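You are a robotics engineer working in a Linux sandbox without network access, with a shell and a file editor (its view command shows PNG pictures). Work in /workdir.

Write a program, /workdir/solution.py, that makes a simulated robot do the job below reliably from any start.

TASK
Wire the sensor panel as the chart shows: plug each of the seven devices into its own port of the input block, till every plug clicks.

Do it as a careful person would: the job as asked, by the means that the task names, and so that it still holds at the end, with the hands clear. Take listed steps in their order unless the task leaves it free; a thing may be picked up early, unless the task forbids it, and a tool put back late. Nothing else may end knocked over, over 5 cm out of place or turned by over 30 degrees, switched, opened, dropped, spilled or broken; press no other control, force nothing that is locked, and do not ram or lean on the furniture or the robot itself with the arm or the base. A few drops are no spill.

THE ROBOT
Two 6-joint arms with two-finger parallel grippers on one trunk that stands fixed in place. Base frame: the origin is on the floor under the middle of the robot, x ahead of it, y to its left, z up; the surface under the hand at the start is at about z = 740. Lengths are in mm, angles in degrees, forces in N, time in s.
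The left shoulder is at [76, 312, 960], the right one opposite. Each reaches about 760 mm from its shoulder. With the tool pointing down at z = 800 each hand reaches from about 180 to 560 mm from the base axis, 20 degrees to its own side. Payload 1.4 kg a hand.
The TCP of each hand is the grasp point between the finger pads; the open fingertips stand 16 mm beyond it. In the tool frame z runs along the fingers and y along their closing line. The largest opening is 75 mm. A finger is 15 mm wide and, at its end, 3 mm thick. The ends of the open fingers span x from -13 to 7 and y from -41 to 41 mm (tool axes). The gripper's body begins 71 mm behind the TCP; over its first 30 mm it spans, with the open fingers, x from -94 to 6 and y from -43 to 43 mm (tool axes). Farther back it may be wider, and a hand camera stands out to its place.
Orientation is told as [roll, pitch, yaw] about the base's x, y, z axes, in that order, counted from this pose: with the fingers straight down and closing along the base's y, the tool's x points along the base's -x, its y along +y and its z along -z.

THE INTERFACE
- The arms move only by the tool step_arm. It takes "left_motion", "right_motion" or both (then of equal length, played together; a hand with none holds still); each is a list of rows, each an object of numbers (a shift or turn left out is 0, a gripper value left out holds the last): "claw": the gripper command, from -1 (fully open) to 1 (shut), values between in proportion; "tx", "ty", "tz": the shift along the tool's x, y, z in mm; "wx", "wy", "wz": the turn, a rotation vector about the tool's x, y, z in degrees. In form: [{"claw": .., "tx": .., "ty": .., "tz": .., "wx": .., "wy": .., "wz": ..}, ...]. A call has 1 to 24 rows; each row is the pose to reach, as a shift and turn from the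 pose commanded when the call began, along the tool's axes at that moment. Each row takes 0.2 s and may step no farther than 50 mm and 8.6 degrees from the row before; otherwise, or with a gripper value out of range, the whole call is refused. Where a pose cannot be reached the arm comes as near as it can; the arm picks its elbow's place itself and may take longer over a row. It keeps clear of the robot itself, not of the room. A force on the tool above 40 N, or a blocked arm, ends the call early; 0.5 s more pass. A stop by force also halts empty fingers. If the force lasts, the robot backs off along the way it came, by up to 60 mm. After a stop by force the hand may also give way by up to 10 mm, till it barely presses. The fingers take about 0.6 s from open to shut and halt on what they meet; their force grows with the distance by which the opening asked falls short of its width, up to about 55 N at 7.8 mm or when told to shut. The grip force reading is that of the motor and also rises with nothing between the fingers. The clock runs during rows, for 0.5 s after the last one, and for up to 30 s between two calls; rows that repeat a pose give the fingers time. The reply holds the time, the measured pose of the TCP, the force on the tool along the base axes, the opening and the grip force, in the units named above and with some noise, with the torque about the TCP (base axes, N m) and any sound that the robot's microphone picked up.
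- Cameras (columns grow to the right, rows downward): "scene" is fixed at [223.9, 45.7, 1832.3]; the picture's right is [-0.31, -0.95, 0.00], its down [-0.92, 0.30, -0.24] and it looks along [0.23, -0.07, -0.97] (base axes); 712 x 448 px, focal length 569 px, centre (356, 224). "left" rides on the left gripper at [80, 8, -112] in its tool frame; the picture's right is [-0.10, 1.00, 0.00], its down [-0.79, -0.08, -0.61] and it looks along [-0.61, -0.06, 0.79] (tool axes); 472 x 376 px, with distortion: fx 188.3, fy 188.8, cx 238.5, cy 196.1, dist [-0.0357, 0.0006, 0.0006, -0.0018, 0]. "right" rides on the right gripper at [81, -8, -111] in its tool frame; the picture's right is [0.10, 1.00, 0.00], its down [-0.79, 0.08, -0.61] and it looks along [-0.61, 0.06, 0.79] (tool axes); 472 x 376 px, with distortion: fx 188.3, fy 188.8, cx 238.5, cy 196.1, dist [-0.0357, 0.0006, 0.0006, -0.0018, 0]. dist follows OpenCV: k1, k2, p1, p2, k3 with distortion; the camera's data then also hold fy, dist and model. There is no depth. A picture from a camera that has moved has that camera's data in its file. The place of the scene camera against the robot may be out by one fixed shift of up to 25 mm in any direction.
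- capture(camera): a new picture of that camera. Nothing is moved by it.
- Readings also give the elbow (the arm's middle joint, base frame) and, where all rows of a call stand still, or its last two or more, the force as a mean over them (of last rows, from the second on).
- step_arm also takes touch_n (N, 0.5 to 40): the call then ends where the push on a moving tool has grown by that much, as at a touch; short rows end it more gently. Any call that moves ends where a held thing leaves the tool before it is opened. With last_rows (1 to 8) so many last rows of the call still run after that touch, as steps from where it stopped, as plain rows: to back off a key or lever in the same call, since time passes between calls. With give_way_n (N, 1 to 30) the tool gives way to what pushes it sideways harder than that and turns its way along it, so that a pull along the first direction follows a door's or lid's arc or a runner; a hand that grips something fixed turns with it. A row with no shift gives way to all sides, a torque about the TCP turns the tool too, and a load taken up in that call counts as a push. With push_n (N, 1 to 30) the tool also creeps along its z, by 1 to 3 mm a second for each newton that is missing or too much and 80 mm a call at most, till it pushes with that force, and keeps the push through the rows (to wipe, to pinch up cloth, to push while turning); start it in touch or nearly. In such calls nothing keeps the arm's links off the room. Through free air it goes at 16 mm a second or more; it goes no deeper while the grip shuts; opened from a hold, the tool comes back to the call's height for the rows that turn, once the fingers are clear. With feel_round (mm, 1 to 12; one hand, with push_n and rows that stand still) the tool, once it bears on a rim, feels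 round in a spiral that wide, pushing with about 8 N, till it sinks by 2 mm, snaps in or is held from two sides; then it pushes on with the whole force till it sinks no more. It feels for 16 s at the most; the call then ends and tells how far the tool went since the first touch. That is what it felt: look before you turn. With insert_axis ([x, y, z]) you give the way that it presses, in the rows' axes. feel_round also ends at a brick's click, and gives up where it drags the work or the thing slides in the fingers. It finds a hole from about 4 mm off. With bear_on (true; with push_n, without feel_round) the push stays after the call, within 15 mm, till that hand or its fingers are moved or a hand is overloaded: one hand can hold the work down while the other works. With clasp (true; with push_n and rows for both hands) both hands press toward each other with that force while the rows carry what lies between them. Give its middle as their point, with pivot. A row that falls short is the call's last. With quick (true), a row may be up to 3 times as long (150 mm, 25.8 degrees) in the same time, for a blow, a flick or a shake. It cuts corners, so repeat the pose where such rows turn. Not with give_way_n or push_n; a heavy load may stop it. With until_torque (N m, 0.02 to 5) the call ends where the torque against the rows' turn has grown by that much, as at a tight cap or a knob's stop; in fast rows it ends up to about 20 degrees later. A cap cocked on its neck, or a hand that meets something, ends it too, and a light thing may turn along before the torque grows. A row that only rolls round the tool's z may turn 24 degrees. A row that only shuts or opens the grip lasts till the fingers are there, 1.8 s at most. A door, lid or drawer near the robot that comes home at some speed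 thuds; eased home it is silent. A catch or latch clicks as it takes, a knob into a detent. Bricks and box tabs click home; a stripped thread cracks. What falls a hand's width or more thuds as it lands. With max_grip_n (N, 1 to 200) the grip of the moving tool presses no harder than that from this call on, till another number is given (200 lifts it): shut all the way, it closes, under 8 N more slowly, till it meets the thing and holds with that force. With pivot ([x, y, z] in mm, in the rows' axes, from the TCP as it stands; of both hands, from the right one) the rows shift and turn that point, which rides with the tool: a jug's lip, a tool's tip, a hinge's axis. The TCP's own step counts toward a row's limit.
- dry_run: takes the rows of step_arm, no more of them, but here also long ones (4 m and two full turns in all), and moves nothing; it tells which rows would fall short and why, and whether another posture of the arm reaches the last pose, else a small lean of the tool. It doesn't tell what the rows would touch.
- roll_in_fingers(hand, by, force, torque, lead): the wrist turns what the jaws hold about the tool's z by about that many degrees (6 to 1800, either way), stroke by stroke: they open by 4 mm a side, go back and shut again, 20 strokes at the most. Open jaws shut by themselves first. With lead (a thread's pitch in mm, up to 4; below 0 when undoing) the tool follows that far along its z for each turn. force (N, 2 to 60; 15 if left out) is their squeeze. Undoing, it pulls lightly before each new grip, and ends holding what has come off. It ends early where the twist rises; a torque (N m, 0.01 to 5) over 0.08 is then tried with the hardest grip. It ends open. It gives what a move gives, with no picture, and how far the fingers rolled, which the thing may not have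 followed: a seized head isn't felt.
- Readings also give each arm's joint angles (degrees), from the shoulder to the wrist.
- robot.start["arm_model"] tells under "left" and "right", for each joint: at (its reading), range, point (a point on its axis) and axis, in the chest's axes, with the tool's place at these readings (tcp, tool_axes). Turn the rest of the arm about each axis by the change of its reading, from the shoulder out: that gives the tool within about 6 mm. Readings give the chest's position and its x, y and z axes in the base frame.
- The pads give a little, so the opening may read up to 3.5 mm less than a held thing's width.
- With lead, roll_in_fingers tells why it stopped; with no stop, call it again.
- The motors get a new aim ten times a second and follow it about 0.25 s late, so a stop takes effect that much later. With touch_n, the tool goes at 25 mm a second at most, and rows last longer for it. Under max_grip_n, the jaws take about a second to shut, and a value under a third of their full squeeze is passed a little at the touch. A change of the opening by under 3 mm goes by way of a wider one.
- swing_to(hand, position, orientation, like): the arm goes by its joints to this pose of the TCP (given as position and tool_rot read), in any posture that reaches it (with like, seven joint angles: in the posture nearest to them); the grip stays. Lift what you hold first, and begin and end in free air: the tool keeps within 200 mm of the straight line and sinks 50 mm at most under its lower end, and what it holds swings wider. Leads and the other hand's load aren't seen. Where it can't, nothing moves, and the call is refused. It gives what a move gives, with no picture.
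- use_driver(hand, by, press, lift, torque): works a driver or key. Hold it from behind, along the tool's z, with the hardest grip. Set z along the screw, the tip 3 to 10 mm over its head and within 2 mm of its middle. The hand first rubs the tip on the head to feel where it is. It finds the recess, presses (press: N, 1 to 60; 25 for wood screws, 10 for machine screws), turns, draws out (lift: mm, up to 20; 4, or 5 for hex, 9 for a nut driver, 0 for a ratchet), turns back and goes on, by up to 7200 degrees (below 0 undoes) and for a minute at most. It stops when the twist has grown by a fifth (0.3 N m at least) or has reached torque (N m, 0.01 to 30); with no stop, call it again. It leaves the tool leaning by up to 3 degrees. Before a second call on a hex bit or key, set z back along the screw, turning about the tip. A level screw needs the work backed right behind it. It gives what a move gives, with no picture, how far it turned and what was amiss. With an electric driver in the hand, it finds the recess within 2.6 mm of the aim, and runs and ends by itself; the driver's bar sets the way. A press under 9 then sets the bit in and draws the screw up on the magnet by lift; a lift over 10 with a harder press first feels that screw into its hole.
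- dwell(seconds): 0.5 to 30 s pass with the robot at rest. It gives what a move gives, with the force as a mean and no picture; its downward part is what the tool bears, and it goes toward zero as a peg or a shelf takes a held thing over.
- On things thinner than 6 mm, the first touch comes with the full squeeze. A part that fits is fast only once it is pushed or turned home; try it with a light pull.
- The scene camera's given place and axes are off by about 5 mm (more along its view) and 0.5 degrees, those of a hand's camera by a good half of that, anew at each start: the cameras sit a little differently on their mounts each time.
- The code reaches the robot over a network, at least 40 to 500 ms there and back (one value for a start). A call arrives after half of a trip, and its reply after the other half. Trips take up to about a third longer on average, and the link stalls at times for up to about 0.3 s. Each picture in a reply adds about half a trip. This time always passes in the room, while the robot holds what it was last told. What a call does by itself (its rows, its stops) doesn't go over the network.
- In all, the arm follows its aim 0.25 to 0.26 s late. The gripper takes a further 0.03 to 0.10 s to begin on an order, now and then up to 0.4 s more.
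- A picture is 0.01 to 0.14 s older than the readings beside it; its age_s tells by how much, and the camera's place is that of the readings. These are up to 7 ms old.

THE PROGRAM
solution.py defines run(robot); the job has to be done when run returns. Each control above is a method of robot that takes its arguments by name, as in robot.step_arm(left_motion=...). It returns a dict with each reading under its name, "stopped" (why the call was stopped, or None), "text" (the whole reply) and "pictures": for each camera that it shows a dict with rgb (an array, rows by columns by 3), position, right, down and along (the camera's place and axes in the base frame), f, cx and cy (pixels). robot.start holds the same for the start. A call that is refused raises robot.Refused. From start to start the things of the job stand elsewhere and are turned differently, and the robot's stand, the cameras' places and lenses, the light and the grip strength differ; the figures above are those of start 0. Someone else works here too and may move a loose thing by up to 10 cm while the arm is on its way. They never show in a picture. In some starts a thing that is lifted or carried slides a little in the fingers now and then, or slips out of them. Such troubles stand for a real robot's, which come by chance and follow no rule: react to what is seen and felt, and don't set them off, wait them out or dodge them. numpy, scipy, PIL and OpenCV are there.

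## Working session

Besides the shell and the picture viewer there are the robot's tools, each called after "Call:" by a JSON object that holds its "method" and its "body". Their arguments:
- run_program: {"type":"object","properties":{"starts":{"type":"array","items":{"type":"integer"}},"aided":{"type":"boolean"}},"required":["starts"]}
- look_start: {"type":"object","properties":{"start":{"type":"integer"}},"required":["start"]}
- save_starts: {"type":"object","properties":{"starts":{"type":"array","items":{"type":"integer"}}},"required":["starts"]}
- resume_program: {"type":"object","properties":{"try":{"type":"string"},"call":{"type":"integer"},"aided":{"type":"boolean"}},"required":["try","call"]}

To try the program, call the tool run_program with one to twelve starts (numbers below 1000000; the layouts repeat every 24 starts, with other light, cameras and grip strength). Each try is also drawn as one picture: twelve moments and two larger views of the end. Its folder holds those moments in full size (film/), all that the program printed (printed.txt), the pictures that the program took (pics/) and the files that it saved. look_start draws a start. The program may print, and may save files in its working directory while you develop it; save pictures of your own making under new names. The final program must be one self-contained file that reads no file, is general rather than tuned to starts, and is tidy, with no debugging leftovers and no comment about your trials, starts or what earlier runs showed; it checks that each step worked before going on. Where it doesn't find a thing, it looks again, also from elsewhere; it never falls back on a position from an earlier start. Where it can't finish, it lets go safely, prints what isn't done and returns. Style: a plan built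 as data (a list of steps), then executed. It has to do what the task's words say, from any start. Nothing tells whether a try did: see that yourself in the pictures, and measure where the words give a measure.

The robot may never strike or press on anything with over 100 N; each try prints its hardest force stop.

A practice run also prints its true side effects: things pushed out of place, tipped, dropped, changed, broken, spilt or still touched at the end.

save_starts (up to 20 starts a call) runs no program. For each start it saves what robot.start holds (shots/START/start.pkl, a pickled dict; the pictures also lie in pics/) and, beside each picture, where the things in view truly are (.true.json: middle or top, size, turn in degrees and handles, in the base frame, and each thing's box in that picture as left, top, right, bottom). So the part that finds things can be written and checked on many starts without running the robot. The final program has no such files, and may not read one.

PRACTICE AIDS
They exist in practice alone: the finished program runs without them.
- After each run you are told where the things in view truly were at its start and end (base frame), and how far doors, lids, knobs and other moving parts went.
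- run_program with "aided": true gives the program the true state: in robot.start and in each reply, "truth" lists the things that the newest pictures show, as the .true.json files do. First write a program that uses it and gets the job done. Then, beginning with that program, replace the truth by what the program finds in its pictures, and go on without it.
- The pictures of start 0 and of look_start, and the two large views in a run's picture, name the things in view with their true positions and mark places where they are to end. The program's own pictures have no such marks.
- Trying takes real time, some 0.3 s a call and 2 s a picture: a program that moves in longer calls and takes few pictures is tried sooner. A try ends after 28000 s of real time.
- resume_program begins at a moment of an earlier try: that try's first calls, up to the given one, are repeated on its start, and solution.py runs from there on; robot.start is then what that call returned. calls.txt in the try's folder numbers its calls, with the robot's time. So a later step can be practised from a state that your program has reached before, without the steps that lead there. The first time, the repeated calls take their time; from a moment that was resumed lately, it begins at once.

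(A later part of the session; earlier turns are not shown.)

```bash
cd /workdir && cat src/b_view.py src/c_panel.py src/d_hand.py src/f_chain.py | grep -v '#DEV'
```

```text
# ---------------------------------------------------------------- pictures

def sample(image, uv):
    flat = uv.reshape(-1, 2).astype(np.float32)
    n = len(flat)
    flat = np.concatenate([flat, np.zeros((1024 - n % 1024, 2), np.float32)]).reshape(-1, 1024, 2)
    out = cv2.remap(image, flat, None, cv2.INTER_LINEAR, borderMode=cv2.BORDER_REPLICATE)
    return out.reshape((-1,) + image.shape[2:])[:n].reshape(uv.shape[:-1] + image.shape[2:])


class View:
    """A picture and the pose T of its camera (camera axes: right, down, along)."""

    def __init__(self, picture):
        self.rgb = np.asarray(picture['rgb'])[:, :, :3].astype(np.float32)
        self.height, self.width = self.rgb.shape[:2]
        self.focus = np.array([picture['f'], picture.get('fy', picture['f'])])
        self.centre = np.array([picture['cx'], picture['cy']])
        self.distortion = [float(k) for k in picture.get('dist', [0] * 5)]
        self.told = pose(squared_up([picture['right'], picture['down'], picture['along']]), picture['position'])
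        self.T = self.told
        self.blind = np.zeros((self.height, self.width), bool)
        r, g, b = np.moveaxis(self.rgb, 2, 0)
        total = r + g + b + 40
        self.channel = {'light': 0.5 * np.log(total), 'yellow': (r + g - 2 * b) / total, 'green': 3 * (g - r) / total}
        table = self.channel['yellow'] < -0.09
        self.table_level = float(np.median(b[table])) if table.sum() > 3000 else None
        self.table_tone = float(np.percentile(self.channel['yellow'][table], 30)) if table.sum() > 3000 else -0.2
        self.tints = {}

    def project(self, points, T=None):
        T = self.T if T is None else T
        Q = (np.asarray(points, float) - T[:3, 3]) @ T[:3, :3]
        z = np.maximum(Q[..., 2], 1e-3)
        x, y = np.clip(Q[..., 0] / z, -2.5, 2.5), np.clip(Q[..., 1] / z, -2.5, 2.5)
        k1, k2, p1, p2, _ = self.distortion
        r2 = np.minimum(x * x + y * y, 6.0)
        g = 1 + k1 * r2 + k2 * r2 * r2
        x, y = x * g + 2 * p1 * x * y + p2 * (r2 + 2 * x * x), y * g + p1 * (r2 + 2 * y * y) + 2 * p2 * x * y
        return np.stack([x, y], -1) * self.focus + self.centre

    def shows(self, uv):
        u, v = np.round(uv[..., 0]).astype(int), np.round(uv[..., 1]).astype(int)
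        inside = (u >= 2) & (u < self.width - 2) & (v >= 2) & (v < self.height - 2)
        return inside & ~self.blind[np.clip(v, 0, self.height - 1), np.clip(u, 0, self.width - 1)]

    def cover(self, bodies, grow, T=None):
        """Mask of the convex bodies (each a set of points), grown by so many pixels."""
        T = self.T if T is None else T
        mask = np.zeros(self.blind.shape, np.uint8)
        for body in bodies:
            uv = self.project(body[(body - T[:3, 3]) @ T[:3, 2] > 5], T)
            if len(uv) > 2:
                cv2.fillConvexPoly(mask, cv2.convexHull(np.round(uv).astype(np.int32)), 1)
        return cv2.dilate(mask, cv2.getStructuringElement(cv2.MORPH_ELLIPSE, (2 * grow + 1,) * 2)) > 0


class Outline:
    """Points on the edges of a known body; a camera's pose is found by laying them on a picture's edges."""

    def __init__(self):
        self.rows, self.boxes = [], []

    def add(self, point, along, out, channel, sign, faces=(UP, -UP), part=''):
        """`sign` is 1 where the channel is higher inside the body, -1 where it is lower, 0 where either may be."""
        self.rows.append((point, along, out, *faces, channel, sign, part))

    def add_box(self, low, high, channel, sign, spacing):
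        low, high, eye = np.array(low, float), np.array(high, float), np.eye(3)
        self.boxes.append((low, high))
        for i, sj, sk in itertools.product(range(3), (-1, 1), (-1, 1)):
            face_j, face_k = sj * eye[(i + 1) % 3], sk * eye[(i + 2) % 3]
            count = round((high[i] - low[i]) / spacing)
            for step in range(1, count):
                point = (low + high) / 2 + (high - low) * ((step / count - 0.5) * eye[i] + (face_j + face_k) / 2)
                self.add(point, eye[i], face_j + face_k, channel, sign, (face_j, face_k))

    def add_dark_disc(self, centre, radius, part=''):
        for out in heading(np.arange(0, 360, 30)):
            self.add(centre + radius * out, np.cross(UP, out), out, 'light', -1, part=part)

    def finish(self):
        (self.point, self.along, self.out, self.face1, self.face2,
         self.channel, self.sign, self.part) = (np.array(column) for column in zip(*self.rows))
        return self

    def distance(self, points):
        """From the body's boxes; below zero inside one."""
        points, nearest = np.ascontiguousarray(points.T, np.float32), np.inf
        for low, high in np.array(self.boxes, np.float32)[..., None]:
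            beyond = np.maximum(low - points, points - high)
            nearest = np.minimum(nearest, np.sqrt((np.maximum(beyond, 0) ** 2).sum(0)) + np.minimum(beyond.max(0), 0))
        return nearest

    def hides(self, eye, points):
        points, hidden = np.ascontiguousarray(points.T, np.float32), False
        per_mm = 1 / (eye[:, None].astype(np.float32) - points + np.float32(1e-4))
        for low, high in np.array(self.boxes, np.float32)[..., None]:
            a, b = (low + 0.3 - points) * per_mm, (high - 0.3 - points) * per_mm
            hidden = hidden | (np.maximum(np.minimum(a, b).max(0), 0) < np.minimum(np.maximum(a, b).min(0), 1))
        return hidden

    def match(self, view, T, reach, without=()):
        """The points in sight, their pixels and normals, how far off along these an edge is seen, and whether one is."""
        ray = unit(T[:3, 3] - self.point)
        f1, f2 = (ray * self.face1).sum(1), (ray * self.face2).sum(1)
        use = np.where(self.sign == 0, np.maximum(f1, f2) > 0.05, (f1 * f2 < 0) & (np.maximum(f1, f2) > 0.2))
        uv = view.project(self.point, T)
        use &= view.shows(uv) & (ray @ T[:3, 2] < -0.3) & ~np.isin(self.part, list(without))
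        use[use] = ~self.hides(T[:3, 3], self.point[use])
        index, uv = np.flatnonzero(use), uv[use]
        normal = unit(view.project(self.point[index] + 0.5 * self.along[index], T) - uv)[:, ::-1] * [1, -1]
        normal *= np.sign(((view.project(self.point[index] + 0.5 * self.out[index], T) - uv) * normal).sum(1))[:, None]
        steps = np.arange(-reach - 1.5, reach + 1.6, 0.5)
        spots = uv[:, None] + normal[:, None] * steps[:, None]
        profile = np.zeros(spots.shape[:2], np.float32)
        for name, image in view.channel.items():
            rows = self.channel[index] == name
            profile[rows] = sample(image, spots[rows])
        drop, sign = profile[:, :-4] - profile[:, 4:], self.sign[index][:, None]
        drop = np.where(sign == 0, np.abs(drop), drop * sign)
        middle = drop[:, 1:-1]
        peak = (middle >= drop[:, :-2]) & (middle > drop[:, 2:]) & (middle > 0.045)
        score = peak * np.sqrt(np.abs(middle)) * (1 - 0.5 * (steps[3:-3] / reach) ** 2)
        i, k = np.arange(len(index)), score.argmax(1)
        a, b, c = drop[i, k], drop[i, k + 1], drop[i, k + 2]
        offset = steps[k + 3] + 0.25 * (a - c) / np.minimum(a - 2 * b + c, -1e-6)
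        return index, uv, normal, offset, (score[i, k] > 0) & view.shows(spots[i, k + 3])

    def track(self, view, T, reaches, spread, without=()):
        """The fitted camera pose, the share of edge points that it explains, and its information matrix."""
        start, prior = T, np.repeat(spread, 3) ** -2.0
        for reach in reaches:
            index, uv, normal, offset, found = self.match(view, T, reach, without)
            if found.sum() < 25:
                return start, 0.0, np.zeros((6, 6))
            points, seen, normal = self.point[index[found]], (uv + normal * offset[:, None])[found], normal[found]
            now = view.project(points, T)
            error = ((seen - now) * normal).sum(1)
            J = np.stack([((view.project(points, nudged(T, d)) - now) * normal).sum(1) for d in np.eye(6) * 1e-4], 1) * 1e4
            so_far, step = difference(start, T), np.zeros(6)
            for _ in range(4):
                weight = 0.5 / (1 + ((error - J @ step) / max(0.4, 0.25 * reach)) ** 2) ** 2
                information = J.T @ (J * weight[:, None])
                step = np.linalg.solve(information + np.diag(prior), J.T @ (weight * error) - prior * so_far)
            T = nudged(T, step)
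        return T, float((np.abs(error - J @ step) < 0.8).sum() / len(index)), information


# ---------------------------------------------------------------- the panel
# Panel frame: origin on the table under the panel's middle, x away from the robot, y to the left.

PLATE, BLOCK = (104.6, 184.5), (95.2, 51.5)        # half sizes
DEVICE_HALF_WIDTH, DEVICE_FROM, DEVICE_TO = 14.9, 113.0, 181.5
PLATE_TOP = 8.3
BOX_TOP, SOCKET_TOP = PLATE_TOP + 22.0, PLATE_TOP + 27.6
DEVICE_SOCKET_Y, PORT_Y = 127.9, 21.0
BORE = {'yellow': 4.2, 'green': 5.05, 'black': 5.9}
DEVICES = {'NETWORK': (72, 1, 'green'), 'BIN A': (24, 1, 'yellow'), 'BIN B': (-24, 1, 'yellow'), 'BIN C': (-72, 1, 'yellow'),
           'SUPPLY': (72, -1, 'black'), 'NEST': (24, -1, 'yellow'), 'VACUUM': (-24, -1, 'yellow')}
PORTS = {'NET': (72, 1, 'green'), '1': (24, 1, 'yellow'), '3': (-24, 1, 'yellow'), '5': (-72, 1, 'yellow'),
         '24 V': (72, -1, 'black'), '2': (24, -1, 'yellow'), '6': (-72, -1, 'yellow')}
SOCKETS = {name: np.array([x, side * y, SOCKET_TOP])
           for table, y in ((DEVICES, DEVICE_SOCKET_Y), (PORTS, PORT_Y)) for name, (x, side, _) in table.items()}
CAP = np.array([-24, -PORT_Y, PLATE_TOP + 32.7])


def device_box(name):
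    x, side, _ = DEVICES[name]
    near, far = sorted([side * DEVICE_FROM, side * DEVICE_TO])
    return np.array([x - DEVICE_HALF_WIDTH, near, PLATE_TOP]), np.array([x + DEVICE_HALF_WIDTH, far, BOX_TOP])


def panel_outline():
    outline = Outline()
    outline.add_box([-PLATE[0], -PLATE[1], 0], [*PLATE, PLATE_TOP], 'yellow', 1, 5)
    outline.add_box([-BLOCK[0], -BLOCK[1], PLATE_TOP], [*BLOCK, BOX_TOP], 'light', 0, 5)
    for name, (x, side, colour) in DEVICES.items():
        channel, sign = ('light', -1) if colour == 'black' else (colour, 1)
        outline.add_box(*device_box(name), channel, sign, 4)
        for edge, y in itertools.product((-1, 1), np.linspace(145, 177, 8)):
            outline.add([x + 8.3 * edge, side * y, BOX_TOP + 0.2], [0, 1, 0], [edge, 0, 0], channel, -sign)
    for name, (_, _, colour) in {**DEVICES, **PORTS}.items():
        outline.add_dark_disc(SOCKETS[name], BORE[colour], name)
    outline.add_dark_disc(CAP, 9.1)
    for x, y in itertools.product((-96, 96), (-90, 90)):
        outline.add_dark_disc(np.array([x, y, PLATE_TOP]), 3.35)
    return outline.finish()


PANEL = panel_outline()


def panel_pattern(points):
    """Weights of table, yellow and green at these points of the panel's plan."""
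    x, y = points[..., 0], points[..., 1]
    beyond = np.maximum(np.abs(x) - PLATE[0], np.abs(y) - PLATE[1])
    weights = np.stack([np.where(beyond < 0, -1.0, 0.5 * (beyond < 25)), -1.0 * (beyond < 0), 0.0 * x], -1)
    for name, (_, _, colour) in DEVICES.items():
        low, high = device_box(name)
        if colour != 'black':
            weights[(x > low[0]) & (x < high[0]) & (y > low[1]) & (y < high[1]), 1 if colour == 'yellow' else 2] = 3.0
    return weights.astype(np.float32)


def search_panel(view):
    """Searches a whole picture for the panel. Gives the camera's pose in the panel frame, share and information."""
    cell, eye = 4.0, view.told[:3, 3]
    xs, ys = eye[0] + np.arange(-500, 501, cell), eye[1] + np.arange(-600, 601, cell)
    uv = view.project(grid(xs, ys, [TABLE_Z + 0.7 * BOX_TOP]).reshape(len(xs), len(ys), 3), view.told)
    yellow, green = sample(view.channel['yellow'], uv), sample(view.channel['green'], uv)
    plan = np.dstack([ramp(-yellow, 0.08, 0.16), ramp(yellow, 0.25, 0.45), ramp(green, 0.3, 0.5) * (yellow > -0.1)])
    plan = (plan * view.shows(uv)[..., None]).astype(np.float32)
    span = np.arange(-232, 233, cell)
    cells = grid(span, span, [0]).reshape(len(span), len(span), 3)
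    guesses = []
    for turn in range(-32, 33, 4):
        score = cv2.matchTemplate(plan, panel_pattern(cells @ rot(UP, turn)), cv2.TM_CCORR)
        i, j = np.unravel_index(score.argmax(), score.shape)
        guesses.append((score[i, j], turn, xs[i] - span[0], ys[j] - span[0]))
    _, turn, x, y = max(guesses)
    return lock_on_panel(view, inv(pose(rot(UP, turn), [x, y, TABLE_Z])) @ view.told)


def lock_on_panel(view, T, without=()):
    """Fits the panel's outline from a rough pose, starting again from poses near it until the fit is clear."""
    random = np.random.default_rng(0)
    in_sight = PANEL.point[view.shows(view.project(PANEL.point, T))]
    middle = pose(np.eye(3), in_sight.mean(0) if len(in_sight) else np.zeros(3))
    best = (T, 0.0, np.zeros((6, 6)))
    for attempt in range(16):
        jolt = random.normal(size=6) * [5, 5, 8, 0.05, 0.05, 0.03] * (attempt > 0)
        guess = nudged(middle, jolt) @ inv(middle) @ (best[0] if attempt % 2 else T)
        fit = PANEL.track(view, guess, [12, 12, 10, 8, 8, 6, 6, 5, 4, 3, 2, 2], (20, 0.08), without)
        best = max(best, fit, key=lambda fit: fit[1])
        if best[1] > 0.7:
            break
    return best


# ---------------------------------------------------------------- the hand's shape (tool frame)

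PAD = np.array([0.0, 0.0, 11.0])        # the point between the pads that is put on a plug's axis
FINGER_Z = [-52, -40, -32, -25, -20, -12, -8, 0, 3, 13, 16]
FINGER_BACK = [-92, -48, -36, -31.8, -28.8, -24, -21.7, -16.5, -14.6, -5.2, -3]     # x of the slanted edge
FINGER_THICKNESS = [25, 19.2, 15.9, 12.9, 10.8, 7.4, 6.6, 5.1, 4.6, 2.8, 2.5]
FINGER_FRONT = 7.0      # x of the straight edge, on the camera's side


def hand_silhouette(gap):
    """Convex pieces of the gripper that its own camera sees."""
    def piece(outline, side=1, offset=0.0):
        return np.array([[FINGER_FRONT, side * (offset + y), z] for y, z in outline], float)
    pieces = [piece([(-37, -63), (37, -63), (38, -90), (20, -101), (20, -112), (-20, -112), (-20, -101), (-38, -90)])]
    for side in (-1, 1):
        pieces.append(np.vstack([piece([(0, 16), (3, 16), (7.4, -12), (0, -12)], side, gap / 2), [-25, side * gap / 2, -12]]))
        pieces.append(np.vstack([piece([(0, -12), (7.4, -12), (21, -42), (25, -62), (10, -80), (0, -80)], side, gap / 2),
                                 [[-25, side * gap / 2, -12], [-60, side * gap / 2, -60]]]))
    return pieces


def finger_outline(gap):
    outline, faces = Outline(), ([1, 0, 0], [-1, 0, 0])
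    for side in (-1, 1):
        def outer(z):
            return np.array([FINGER_FRONT, side * (gap / 2 + np.interp(z, FINGER_Z, FINGER_THICKNESS)), z])

        def inner(z):
            return np.array([np.interp(z, FINGER_Z, FINGER_BACK), side * gap / 2, z])

        for edge, out, lowest in ((outer, side, -39), (inner, -side, -31)):
            for z in np.arange(lowest, 13, 1.5):
                outline.add(edge(z), unit(edge(z + 0.3) - edge(z - 0.3)), [0, out, 0], 'light', -1, faces)
        for y in (0.3, 0.8, 1.3):
            outline.add([FINGER_FRONT, side * (gap / 2 + y), 14.6], [0, 1, 0], UP, 'light', -1, faces)
    return outline.finish()


@functools.lru_cache
def hand_balls(gap):
    """Balls (x, y, z, radius) that fill the fingers, the gripper's body, the wrist and the camera on its stalk."""
    balls = [[x, y, z, 12] for x, y, z in grid([-82, -57, -32, -6], [-31, -10, 10, 31], [-76, -95])]
    balls += [[-44, 0, -130, 35], [-44, 0, -167, 45], [-44, 0, -230, 45], [87, -6, -119, 15], [87, 6, -119, 15]]
    balls += [[x, 0, -128, 10] for x in (5, 25, 45, 65)] + [[-94, y, -71, 0] for y in (-43, -21, 0, 21, 43)]
    for side, z in itertools.product((-1, 1), (16, 13, 8, 3, -4, -12, -22, -32, -42, -52)):
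        back, thickness = np.interp(z, FINGER_Z, FINGER_BACK), np.interp(z, FINGER_Z, FINGER_THICKNESS)
        for x in np.linspace(back, FINGER_FRONT, 2 + int((FINGER_FRONT - back) / 12)):
            taper = np.interp(x, [back, FINGER_FRONT], [0.6 if z > -50 else 1, 1])
            balls += [[x, side * (gap / 2 + y), z, 0] for y in (0, thickness * taper)]
    return np.array(balls, float)


# ---------------------------------------------------------------- the arms

class Chain:
    """An arm's kinematics in the base frame."""

    JOINTS = [0, 1, 3, 4, 5, 6]

    def __init__(self, start, side):
        model, chest = start['arm_model'][side], np.array(start['chest position'])
        self.at = np.array(model['at'])[self.JOINTS]
        self.low, self.high = np.array(model['range'])[self.JOINTS].T
        self.point = np.array(model['point'])[self.JOINTS] + chest
        self.axis = unit(model['axis'])[self.JOINTS]
        self.tool = pose(squared_up(model['tool_axes']), model['tcp'] + chest)

    def forward(self, q):
        """The tool's pose, and a point and the direction of each joint's axis."""
        R, p = np.eye(3), np.zeros(3)
        points, axes = [], []
        for axis, point, angle in zip(self.axis, self.point, np.radians(q - self.at)):
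            points.append(R @ point + p)
            axes.append(R @ axis)
            turn = cv2.Rodrigues(axis * angle)[0]
            p, R = p + R @ (point - turn @ point), R @ turn
        return pose(R, p) @ self.tool, np.array(points), np.array(axes)

    def solve(self, T, q, margin):
        """Joint angles for T, at least `margin` degrees within their ranges, and by how much they miss it."""
        low, high = self.low + margin, self.high - margin
        low[2] += 5 * margin        # a stretched elbow positions poorly
        q = np.clip(q, low, high)
        for _ in range(25):
            (F, points, axes), before = self.forward(q), q
            error = np.r_[T[:3, 3] - F[:3, 3], 200 * cv2.Rodrigues(T[:3, :3] @ F[:3, :3].T)[0].ravel()]
            if np.linalg.norm(error) < 0.1:
                break
            J = np.vstack([np.cross(axes, F[:3, 3] - points).T, 200 * axes.T])
            step = np.degrees(np.linalg.solve(J.T @ J + 30 * np.eye(6), J.T @ error))
            q = np.clip(q + step / max(1, np.abs(step).max() / 25), low, high)
            if np.abs(q - before).max() < 0.002:
                break
        return q, np.linalg.norm(error)
```

```bash
cd /workdir && cat src/e_plugs.py | grep -v '#DEV'
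```

```text
# ---------------------------------------------------------------- plugs and cables

PLUG_LENGTH, BODY_FROM, BODY_TO, BODY_RADIUS, REST_HEIGHT = 54.0, 22.0, 40.0, 7.6, 8.0
CABLE_RADIUS, CABLE_LENGTH, CABLE_STEP = 2.3, 295.0, 7.0


def plug_radius(back):
    """Radius of a plug so far behind its tip: nose, nut, coloured body, taper, cable."""
    return np.interp(back, [0, 10.9, 11, BODY_FROM - 0.1, BODY_FROM, BODY_TO, PLUG_LENGTH],
                     [5, 5, 9, 9, BODY_RADIUS, BODY_RADIUS, CABLE_RADIUS + 0.5])


def plug_probes():
    """Places on and beside a plug (back from the tip, sideways), and whether they should have its colour."""
    probes = []
    for back in np.arange(25, 53, 3.0):
        radius = plug_radius(back)
        probes += [(back, side * (radius - 1.5), 1) for side in (-1, 1)] + [(back, side * (radius + 1.5), -1) for side in (-1, 1)]
    for side in (-4.5, -1.5, 1.5, 4.5):
        probes += [(BODY_FROM + step, side, 1) for step in (1.5, 3.5)] + [(BODY_FROM - step, side, -1) for step in (1.5, 3.5)]
    probes += [(back, 0, 1) for back in (30, 38, 46, 55)] + [(back, side * 12, -1) for back in (28, 42) for side in (-1, 1)]
    return np.array(probes).T


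PROBE_BACK, PROBE_SIDE, PROBE_SIGN = plug_probes()
PROBE_RISE = np.sqrt(np.maximum(plug_radius(np.maximum(PROBE_BACK, BODY_FROM)) ** 2 - PROBE_SIDE ** 2, 0)) * (PROBE_BACK < BODY_FROM + 4)


@dataclass(eq=False)
class Plug:
    colour: str
    tip: np.ndarray
    axis: np.ndarray        # the way the nose points
    score: float = 0.0
    cable: np.ndarray = None        # points along its cable

    def at(self, back):
        return self.tip - np.multiply.outer(back, self.axis)


def tint(view, colour, widened=False):
    """Per pixel: 0.5 where it has this colour, -0.5 where it has not; and whether the pixel can tell."""
    if (colour, widened) not in view.tints:
        r, g, b = np.moveaxis(view.rgb, 2, 0)
        if colour == 'yellow':
            level = ramp(view.channel['yellow'], 0.05, 0.5)
        elif colour == 'green':
            level = ramp((g - np.maximum(r, 0.8 * b)) / (r + g + b + 40), 0.02, 0.18)
        else:
            bright = (view.rgb.max(2) + 1.5 * np.maximum(b - r, 0)) / view.table_level
            around = cv2.morphologyEx(cv2.blur(bright, (3, 3)), cv2.MORPH_CLOSE, np.ones((27, 27)))       # allows for shadows
            level = 1 - ramp(bright / np.clip(around, 0.55, 1.5), 0.33, 0.65)
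        alike = [device_box(name) for name in DEVICES if colour in (DEVICES[name][2], 'black')]
        alike += [PANEL.boxes[1]] * (colour == 'black')
        known = ~view.blind & ~(view.cover([grid(*zip(low, high + [0, 0, 4])) for low, high in alike], 2) & (level > 0.2))
        known[[0, -1]] = known[:, [0, -1]] = False
        level = cv2.dilate(level * known, np.ones((3, 3))) if widened else level
        view.tints[colour, widened] = np.dstack([(level - 0.5) * known, known]).astype(np.float32)
    return view.tints[colour, widened]


def probe_plugs(view, colour, tips, axes):
    """How well each probe of each supposed plug agrees with the picture, and whether it is in sight."""
    toward = view.T[:3, 3] - (tips - 30 * axes)
    side = unit(np.cross(axes, toward))
    points = (tips[:, None] - PROBE_BACK[:, None] * axes[:, None] + PROBE_SIDE[:, None] * side[:, None]
              + PROBE_RISE[:, None] * np.cross(side, axes)[:, None])
    seen = sample(tint(view, colour), view.project(points))
    clear = ~PANEL.hides(view.T[:3, 3], tips - 30 * axes)[:, None]
    return 2 * seen[..., 0] * PROBE_SIGN * clear, seen[..., 1] * clear


def plug_evidence(views, colour, tips, axes):
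    """Agreement (up to 1) of the probes on each plug and of those beside it; what few pictures show counts for less."""
    groups = np.stack([PROBE_SIGN > 0, PROBE_SIGN < 0], 1).astype(np.float32)
    agreement, count = 0.0, 0.3 * groups.sum(0)
    for view in views:
        agrees, known = probe_plugs(view, colour, tips, axes)
        agreement, count = agreement + agrees @ groups, count + known @ groups
    return agreement / count


def plug_score(views, plug):
    evidence = plug_evidence(views, plug.colour, plug.tip[None], plug.axis[None])
    return float(min(evidence.mean(), evidence.min() + 0.25))


def climb(score, start, spread, rounds=9, count=160):
    """Cross-entropy search for the highest score near `start`."""
    random = np.random.default_rng(0)
    mean, covariance = np.array(start, float), np.diag(np.square(spread))
    for _ in range(rounds):
        trials = random.multivariate_normal(mean, covariance, count)
        best = trials[np.argsort(score(trials))[-count // 8:]]
        covariance = 0.25 * covariance + 0.75 * (best - mean).T @ (best - mean) / len(best)
        mean = best.mean(0)
    return mean


def fit_plug(views, plug, shift=3.0, turn=8.0):
    """The plug's pose refined against the pictures. It can't lie in the table, and mostly lies on it."""
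    def unpack(trials):
        axes = heading(trials[:, 3], trials[:, 4])
        return trials[:, :3] + 30 * axes, axes

    def score(trials):
        tips, axes = unpack(trials)
        lowest = np.min([tips[:, 2] - back * axes[:, 2] - radius for back, radius in ((2, 4), (12, 8), (36, 7.6))], 0)
        return plug_evidence(views, plug.colour, tips, axes).mean(1) - 0.006 * np.minimum(np.abs(lowest), 4 - np.minimum(lowest, 0))

    start = [*plug.at(30), bearing_of(plug.axis), rise_of(plug.axis)]
    tips, axes = unpack(climb(score, start, [shift] * 3 + [turn] * 2)[None])
    fitted = Plug(plug.colour, tips[0], axes[0])
    fitted.score = plug_score(views, fitted)
    if abs(fitted.axis[2] - 0.07) < 0.1 and fitted.at(30)[2] < REST_HEIGHT + 2:
        fitted.axis = unit(fitted.axis * [1, 1, 0])
        fitted.tip = np.array([*fitted.tip[:2], REST_HEIGHT])
    return fitted


def slide_plug(view, plug, directions, spread, turn=0.0):
    """The plug shifted along these directions only, and turned about the vertical, to where one picture shows it."""
    spread = np.r_[spread, max(turn, 1e-3)]

    def unpack(trials):
        axes = heading(bearing_of(plug.axis) + trials[:, -1], rise_of(plug.axis))
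        return plug.at(30) + trials[:, :-1] @ directions + 30 * axes, axes

    def score(trials):
        return plug_evidence([view], plug.colour, *unpack(trials)).mean(1) - ((trials / spread) ** 2).sum(1) / 150

    best = climb(score, np.zeros(len(spread)), spread, rounds=6, count=120)[None]
    tips, axes = unpack(best)
    return Plug(plug.colour, tips[0], axes[0], score(best)[0])


def is_credible(views, plug):
    """A loose plug is seen from two places, rests on something, and a cable leaves it. Cables aloft may cross and look like one."""
    spine = plug.at(np.arange(2, PLUG_LENGTH, 5))
    room = np.minimum(PANEL.distance(spine), spine[:, 2]) - plug_radius(np.arange(2, PLUG_LENGTH, 5))
    aloft = PANEL.distance(plug.at(30)[None])[0] < 12 or plug.at(30)[2] > 22
    return (plug.score > (0.48 if aloft else 0.3) and -4 < room.min() < 14 and sum(plug_score([view], plug) > 0.25 for view in views) >= 2
            and cable_evidence(views, plug.colour, plug.at(np.array([56.0, 60, 64]))).mean() > 0.1)


def is_missing(views, plug):
    """Whether the plug's colour is lacking where it should be. Dark plugs show poorly against the panel."""
    least = {'yellow': -0.1, 'green': -0.68, 'black': -0.6}[plug.colour]
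    return plug_evidence(views, plug.colour, plug.tip[None], plug.axis[None])[0, 0] < least


def find_plugs(views, colour, area, seated):
    """The plugs of one colour over these points (x, y) of the table, other than the seated ones."""
    seeds = np.vstack([np.c_[area, np.full(len(area), z)] for z in np.arange(REST_HEIGHT, 50, 5.5)])
    cross = np.array([[0, 0, 0], [4.5, 0, 0], [-4.5, 0, 0], [0, 4.5, 0], [0, -4.5, 0]])
    for offsets, needed in ((cross[:1], 0.1), (cross, 0.15)):
        seen = sum(sample(tint(view, colour), view.project(seeds[:, None] + offsets)).mean(1) for view in views)
        level = seen[:, 0] / (seen[:, 1] + 0.5)
        seeds, level = seeds[level > needed], level[level > needed]
    seeds = seeds[np.argsort(-level)]
    seeds = seeds[PANEL.distance(seeds) > 5]
    axes = heading(*grid(np.arange(0, 360, 15), [0, -22]).T)
    guesses = []
    while len(seeds) and len(guesses) < 150:
        scores = plug_evidence(views, colour, seeds[0] + 32 * axes, axes).mean(1)
        guesses.append(Plug(colour, seeds[0] + 32 * axes[scores.argmax()], axes[scores.argmax()], scores.max()))
        seeds = seeds[np.linalg.norm(seeds - seeds[0], axis=1) > 6]
    plugs = []

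    def is_new(plug):
        return all(np.linalg.norm(other.at(np.arange(20, 54, 4)) - plug.at(32), axis=1).min() > least
                   for others, least in ((plugs, 11), (seated, 15)) for other in others)

    for guess in sorted(guesses, key=lambda plug: -plug.score)[:40]:
        if guess.score > 0.2 and is_new(guess):
            plug = fit_plug(views, guess)
            if is_new(plug) and is_credible(views, plug):
                plugs.append(plug)
    return plugs


def cable_evidence(views, colour, points):
    """Above zero where the pictures agree that a cable of this colour may be."""
    total, count = 0.0, 0.0
    for view in views:
        level, known = sample(tint(view, colour, widened=True), view.project(points)).T
        known = known * ~PANEL.hides(view.T[:3, 3], points)
        total, count = total + known * np.clip(4 * level + 0.6, -1.4, 1.0), count + known
    return total / np.maximum(count, 3)


def trace_cable(views, plug, others):
    """Follows a plug's cable through the pictures. Gives (evidence, path) for each of the other plugs it may end at."""
    step, width = CABLE_STEP, 120
    bends = np.vstack([[0, 0], 0.2 * heading(np.arange(0, 360, 60))[:, :2], 0.45 * heading(np.arange(0, 360, 30))[:, :2]])
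    paths, ways, scores = plug.at(PLUG_LENGTH) + grid(*[[-1.5, 0, 1.5]] * 3)[:, None], np.tile(-plug.axis, (27, 1)), np.zeros(27)
    endings = {}
    for count in range(1, int((CABLE_LENGTH + 30) / step)):
        across = unit(np.cross(ways, [0.01, 0.02, 1]))
        turned = unit(ways[:, None] + bends[:, :1] * across[:, None] + bends[:, 1:] * np.cross(ways, across)[:, None]).reshape(-1, 3)
        parent = np.repeat(np.arange(len(ways)), len(bends))
        points = paths[parent, -1] + step * turned
        points[:, 2] = np.maximum(points[:, 2], CABLE_RADIUS)
        turned = unit(points - paths[parent, -1])
        total = scores[parent] + cable_evidence(views, plug.colour, points) - 2.5 * ((turned - ways[parent]) ** 2).sum(1)
        order = np.argsort(-total)
        cells = np.round(points[order] / 3.5) @ [1e6, 1e3, 1]
        keep = order[np.sort(np.unique(cells, return_index=True)[1])[:width]]
        paths, ways, scores = np.concatenate([paths[parent[keep]], points[keep, None]], 1), turned[keep], total[keep]
        if count * step > CABLE_LENGTH - 35:
            for number, other in enumerate(others):
                arrived = (np.linalg.norm(paths[:, -1] - other.at(PLUG_LENGTH), axis=1) < 7) & (ways @ other.axis > 0.6)
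                if other is not plug and arrived.any() and scores[arrived][0] / count > endings.get(number, (-9,))[0]:
                    endings[number] = (scores[arrived][0] / count, paths[arrived][0])
    return endings, (scores[0] / count, paths[0])
```

```bash
cd /workdir && for n in 100 110 120 125 130 135; do echo $n $(awk -v n=$n 'length>n' solution.py | wc -l); done; awk 'length>130{print FNR": "$0}' solution.py
```

```text
100 243
110 161
120 78
125 43
130 20
135 4
443: PROBE_RISE = np.sqrt(np.maximum(plug_radius(np.maximum(PROBE_BACK, BODY_FROM)) ** 2 - PROBE_SIDE ** 2, 0)) * (PROBE_BACK < BODY_FROM + 4)
526:         return plug_evidence(views, plug.colour, tips, axes).mean(1) - 0.006 * np.minimum(np.abs(lowest), 4 - np.minimum(lowest, 0))
555:     """A loose plug is seen from two places, rests on something, and a cable leaves it. Cables aloft may cross and look like one."""
559:     return (plug.score > (0.48 if aloft else 0.3) and -4 < room.min() < 14 and sum(plug_score([view], plug) > 0.25 for view in views) >= 2
617:         turned = unit(ways[:, None] + bends[:, :1] * across[:, None] + bends[:, 1:] * np.cross(ways, across)[:, None]).reshape(-1, 3)
690:     SPREAD = np.r_[25, 25, 8, 0.008, 0.008, 0.08, np.radians([1, 1.5, 1.5, 3, 3, 3]), np.radians([0.01, 0.15, 0.3, 0.8, 0.8, 0.01]),
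723:         lever = np.array([(P[1] + P[2]) / 2, (P[2] + P[3]) / 2, (P[3] + P[4]) / 2, P[4], 0.7 * P[5] + 0.3 * F[:3, 3]]) - P[:, None]
769:         """How far elbow and wrist are from the table's side, where a wall may be, and the hand from the beam and the upper arm."""
850:             rows = [dict(zip(('tx', 'ty', 'tz', 'wx', 'wy', 'wz'), np.r_[D[:3, 3], np.degrees(rotvec(D[:3, :3]))].round(4).tolist()))
957:     curves = [(1 - s) ** 3 * ends[0] + 3 * (1 - s) ** 2 * s * (ends[0] - pull * a.axis) + 3 * (1 - s) * s ** 2 * (ends[1] - pull * b.axis)
1006:         self.from_tall = self.CELL * (cv2.distanceTransform(1 - tall, cv2.DIST_L2, 5) - cv2.distanceTransform(tall, cv2.DIST_L2, 5))
1203:     """The held plug as it would lie at those spots where the table is free, best first. `ways` (slope, skew) are grips that need room."""
1212:     trail = np.hstack([spine, np.linspace(middles, np.broadcast_to(origins, middles.shape) * [1, 1, 0] + REST_HEIGHT * UP, 6, axis=1)])
1286:             cost += bench.crowding(leaving, hand_balls(RELEASE_GAP), [6, 6, 8]).max() + 4 * (arm.joints_for(leaving[1], q) is None)
1299:     """Joint waypoints to the goal, or None: straight, by way of a place over each end, or else in the bow that the joints make."""
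1371:         """The camera can't tell well how far ahead the plug is. So its nose is set on the near rim and slid on till it drops in."""
1464:         return self.push(PUSH, [1, 6]) or self.is_borne() and self.stand_up(PUSH_LEAN - 9) and self.push(HARD_PUSH, [3, 9, 15, -3])
1522:             unmoved = any(np.linalg.norm(plug.at(30) - other.at(30)) < 10 and plug.axis @ other.axis > 0.9 for other in bystanders)
1633:         """Notes the sockets that the last survey shows empty. If none is, a plug heard to unlatch is that of the latest device."""
1646:         """A plug and the best grip on it. Leads that might slide away go first, then far ones; a plug just moved in vain goes last."""
```

```bash
cd /workdir && rm -rf tmp/src_037 && cp -r src tmp/src_037 && cp solution.py tmp/sol_before_wrap.py && awk 'length>120 && !/#DEV$/{print FILENAME":"FNR":"$0}' src/*.py | sed 's#src/##'
```

```text
0_head.py:5:mouth and pushes till it clicks. If an attempt fails, the lead is laid down and the step begins anew from fresh pictures.
1_job_data.py:3:WIRING = [('NETWORK', 'NET'), ('SUPPLY', '24 V'), ('BIN B', '1'), ('VACUUM', '2'), ('BIN A', '3'), ('BIN C', '5'), ('NEST', '6')]
b_view.py:106:        """The points in sight, their pixels and normals, how far off along these an edge is seen, and whether one is."""
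b_view.py:142:            J = np.stack([((view.project(points, nudged(T, d)) - now) * normal).sum(1) for d in np.eye(6) * 1e-4], 1) * 1e4
c_panel.py:12:DEVICES = {'NETWORK': (72, 1, 'green'), 'BIN A': (24, 1, 'yellow'), 'BIN B': (-24, 1, 'yellow'), 'BIN C': (-72, 1, 'yellow'),
d_hand.py:18:        pieces.append(np.vstack([piece([(0, 16), (3, 16), (7.4, -12), (0, -12)], side, gap / 2), [-25, side * gap / 2, -12]]))
d_hand.py:19:        pieces.append(np.vstack([piece([(0, -12), (7.4, -12), (21, -42), (25, -62), (10, -80), (0, -80)], side, gap / 2),
e_plugs.py:20:        probes += [(back, side * (radius - 1.5), 1) for side in (-1, 1)] + [(back, side * (radius + 1.5), -1) for side in (-1, 1)]
e_plugs.py:22:        probes += [(BODY_FROM + step, side, 1) for step in (1.5, 3.5)] + [(BODY_FROM - step, side, -1) for step in (1.5, 3.5)]
e_plugs.py:23:    probes += [(back, 0, 1) for back in (30, 38, 46, 55)] + [(back, side * 12, -1) for back in (28, 42) for side in (-1, 1)]
e_plugs.py:28:PROBE_RISE = np.sqrt(np.maximum(plug_radius(np.maximum(PROBE_BACK, BODY_FROM)) ** 2 - PROBE_SIDE ** 2, 0)) * (PROBE_BACK < BODY_FROM + 4)
e_plugs.py:53:            around = cv2.morphologyEx(cv2.blur(bright, (3, 3)), cv2.MORPH_CLOSE, np.ones((27, 27)))       # allows for shadows
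e_plugs.py:57:        known = ~view.blind & ~(view.cover([grid(*zip(low, high + [0, 0, 4])) for low, high in alike], 2) & (level > 0.2))
e_plugs.py:111:        return plug_evidence(views, plug.colour, tips, axes).mean(1) - 0.006 * np.minimum(np.abs(lowest), 4 - np.minimum(lowest, 0))
e_plugs.py:140:    """A loose plug is seen from two places, rests on something, and a cable leaves it. Cables aloft may cross and look like one."""
e_plugs.py:144:    return (plug.score > (0.48 if aloft else 0.3) and -4 < room.min() < 14 and sum(plug_score([view], plug) > 0.25 for view in views) >= 2
e_plugs.py:197:    bends = np.vstack([[0, 0], 0.2 * heading(np.arange(0, 360, 60))[:, :2], 0.45 * heading(np.arange(0, 360, 30))[:, :2]])
e_plugs.py:198:    paths, ways, scores = plug.at(PLUG_LENGTH) + grid(*[[-1.5, 0, 1.5]] * 3)[:, None], np.tile(-plug.axis, (27, 1)), np.zeros(27)
e_plugs.py:202:        turned = unit(ways[:, None] + bends[:, :1] * across[:, None] + bends[:, 1:] * np.cross(ways, across)[:, None]).reshape(-1, 3)
e_plugs.py:207:        total = scores[parent] + cable_evidence(views, plug.colour, points) - 2.5 * ((turned - ways[parent]) ** 2).sum(1)
g_arm.py:12:    IDLE_FRICTION = np.array([0.42, 0.33, 0.38, 0.68, 0.72, 0.78])      # degrees by which an unloaded joint trails its aim
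g_arm.py:14:    SPREAD = np.r_[25, 25, 8, 0.008, 0.008, 0.08, np.radians([1, 1.5, 1.5, 3, 3, 3]), np.radians([0.01, 0.15, 0.3, 0.8, 0.8, 0.01]),
g_arm.py:47:        lever = np.array([(P[1] + P[2]) / 2, (P[2] + P[3]) / 2, (P[3] + P[4]) / 2, P[4], 0.7 * P[5] + 0.3 * F[:3, 3]]) - P[:, None]
g_arm.py:93:        """How far elbow and wrist are from the table's side, where a wall may be, and the hand from the beam and the upper arm."""
g_arm.py:98:        beam = np.hypot(np.maximum(points[:, 0] - self.BEAM_FRONT, 0), np.maximum(np.abs(points[:, 2] - self.BEAM_Z) - 17, 0))
g_arm.py:99:        link = np.linalg.norm(points - P[1] - np.maximum((points - P[1]) @ upper_arm, 0)[:, None] * upper_arm, axis=1) - 47
g_arm.py:152:            reply = self.robot.swing_to(hand=self.side, position=self.reading[:3, 3].tolist(), orientation=angles.tolist(),
g_arm.py:178:            rows = [dict(zip(('tx', 'ty', 'tz', 'wx', 'wy', 'wz'), np.r_[D[:3, 3], np.degrees(rotvec(D[:3, :3]))].round(4).tolist()))
g_arm.py:221:        """How far the joints' aims must lead for a `point` of the tool to press with this force: the joints are springs."""
g_arm.py:226:        """The aim that holds the tool at T while its `point` presses with this force. One too far off counts as blocked."""
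g_arm.py:232:        return next((aim for aim in aims if apart(aim, self.reading)[0] < 10 + 5 * max(np.linalg.norm(force), 20)), self.aim)
g_arm.py:235:        return self.send([between(self.aim, aim, share) for share in np.arange(1, rows + 1) / rows] + [aim] * 2, **options)
h_bench.py:21:    curves = [(1 - s) ** 3 * ends[0] + 3 * (1 - s) ** 2 * s * (ends[0] - pull * a.axis) + 3 * (1 - s) * s ** 2 * (ends[1] - pull * b.axis)
h_bench.py:70:        self.from_tall = self.CELL * (cv2.distanceTransform(1 - tall, cv2.DIST_L2, 5) - cv2.distanceTransform(tall, cv2.DIST_L2, 5))
h_bench.py:98:        """For each pose of these balls: their distance from fixed things, from loose plugs and from cables (up to 20 mm)."""
h_bench.py:107:            fixed = np.min([np.minimum(points[:, 2], PANEL.distance(points)) + 6 * fingertip, fixed - 8.5 + 3 * fingertip,
i_planning.py:41:    """`lean` lies between fingers and plug, with the camera on the nose's side; `roll` is about the plug, `skew` across it."""
i_planning.py:47:    return Grip(plug, back, pose(R, plug.at(back) - min(lowest, 2.5) * over - R @ PAD), gap, (min(lowest, 0) / 1.5) ** 2)
i_planning.py:102:            yield from top_grips(Plug(plug.colour, plug.cable[i] + back * axis, axis), back, [NARROW_GAP], turned, 24 + i / 2)
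i_planning.py:110:        costs = np.max([bench.crowding([shifted(grip.tool, height * UP) for grip in some], hand_balls(opening), [5, 6, 4])
i_planning.py:113:        for grip, cost in zip(some, costs + 6 * ramp(-beside, -13, -7)):      # a cable beside the plug might be pinched with it
i_planning.py:128:    """Where a free lead's plug, now here, might be laid: middles, headings, costs, and from where the lead is dragged to them."""
i_planning.py:137:    """The same for a lead whose cable arches from the socket to the table and curls on from there, best by 42 degrees."""
i_planning.py:153:    """The held plug as it would lie at those spots where the table is free, best first. `ways` (slope, skew) are grips that need room."""
i_planning.py:156:    costs = costs + (np.maximum(middles[:, 0], 0) / 30) ** 2      # far off, the wrist can't bend to a plug that points back
i_planning.py:162:    trail = np.hstack([spine, np.linspace(middles, np.broadcast_to(origins, middles.shape) * [1, 1, 0] + REST_HEIGHT * UP, 6, axis=1)])
i_planning.py:171:        if q is not None and all(arm.joints_for(shifted(poses[index], 30 * UP), q, margin=6.0) is not None for poses in tools):
i_planning.py:221:    """How far the held plug has to slant at the socket's mouth for the hand to keep clear of the panel, and the cost."""
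i_planning.py:239:            cost += bench.crowding(leaving, hand_balls(RELEASE_GAP), [6, 6, 8]).max() + 4 * (arm.joints_for(leaving[1], q) is None)
i_planning.py:247:    """Prices the places of a plug's tail where its cable is taut, or so low and slack that it may wind round the mate."""
i_planning.py:253:    """Joint waypoints to the goal, or None: straight, by way of a place over each end, or else in the bow that the joints make."""
i_planning.py:263:        places = [shifted(T, height * UP + aside) for height in (0, 40, 85, 130, 175) if T[2, 3] + height < 290 or not height
i_planning.py:284:    pairs = [(a + b, apart(A, B)[0] / 60, A, B) for (a, A), (b, B) in itertools.product(ways_out(start), ways_out(goal))]
j_fitting.py:27:        sides = [circling * min(step / 3, 1) * heading(self.yaw + 30 * step) for step in range(1, 16)] + [np.zeros(3)] * 2
j_fitting.py:31:        """The camera can't tell well how far ahead the plug is. So its nose is set on the near rim and slid on till it drops in."""
j_fitting.py:32:        arm, drift = self.arm, -2 * math.sin(math.radians(self.yaw))        # a sweep across the arm's reach strays sideways
j_fitting.py:49:            if -8 < ahead < 5.2 and abs(sideways) < 4 and -10.5 < height < sunk and (ahead > -2 or self.is_caught(give)):
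j_fitting.py:51:            if -4 < ahead < farthest and abs(sideways) < 2.5 and sunk - 1 < height < min(rim - 0.7, 1.2) and self.unwedge(sunk):
j_fitting.py:58:        """A nose that sticks in the mouth tells how the plug truly leans. Rights the plug, and tells whether it then sinks."""
j_fitting.py:114:        """Pushes with the hand rocked to each of these angles, and wiggles, till the plug clicks. Tells whether it did."""
j_fitting.py:120:            reply = self.wiggle(goal, WIGGLE, PUSH) if wiggling else arm.ease_to(arm.leaning(goal, self.held.tip, -force * UP), 8)
j_fitting.py:135:        return self.push(PUSH, [1, 6]) or self.is_borne() and self.stand_up(PUSH_LEAN - 9) and self.push(HARD_PUSH, [3, 9, 15, -3])
k_job.py:15:FIRST_VIEWS = [(45, -5, (-40, 140, 200)), (90, -20, (10, 130, 170)), (0, 10, (-40, 80, 150)), (-40, 40, (-40, 170, 130)),
k_job.py:17:SURVEY = [(-10, 25, (-110, 260, 185)), (70, -20, (-120, 260, 185)), (95, -20, (50, 260, 185)), (-60, 15, (10, 290, 185))]
k_job.py:19:WIDE_VIEWS = [(45, 15, (10, 330, 200)), (80, 5, (-120, 330, 200)), (60, -20, (-140, 70, 230)), (-70, -5, (-130, 120, 230)),
k_job.py:30:    """How much another plug needs this one as the other end of its lead. Cables are traced from both ends, which must agree."""
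k_job.py:42:            unmoved = any(np.linalg.norm(plug.at(30) - other.at(30)) < 10 and plug.axis @ other.axis > 0.9 for other in bystanders)
k_job.py:79:        """Takes the hand round the obstacles to the goal; `mate` holds the other end of its lead. Tells whether it got there."""
k_job.py:126:        """Looks over this arm's side of the table. Gives the loose plugs, and for each the evidence of where its cable ends."""
k_job.py:158:        """Notes the sockets that the last survey shows empty. If none is, a plug heard to unlatch is that of the latest device."""
k_job.py:172:        """A plug and the best grip on it. Leads that might slide away go first, then far ones; a plug just moved in vain goes last."""
k_job.py:230:        """Lowers the hand to the goal, and on till the fingertips bear on the table if that is near. Tells whether it is."""
k_job.py:240:        """Looks at the plug between the open fingers. Gives the pose in the tool's frame that it will have when they close."""
k_job.py:313:        """Carries the held plug, which the fingers closed on to this gap, to the socket, pushes it home and lets go of it."""
k_job.py:358:        colours = {colour_of(device) for device, port in WIRING if self.arm_at(device) is arm and port not in bench.plugged}
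k_job.py:374:                wanted = free_end(mate, wanted, links, bench.bystanders) if mate else free_leads(wanted, links, bench.plugged)
k_job.py:391:        """Joins a device to its port. If the lead's second end proves too hard to get, the first is drawn out to begin afresh."""
k_job.py:437:                if goal is None or not any(self.go(arm, shifted(goal, [0, 190 * arm.sign, height])) for height in (250, 170)):
```

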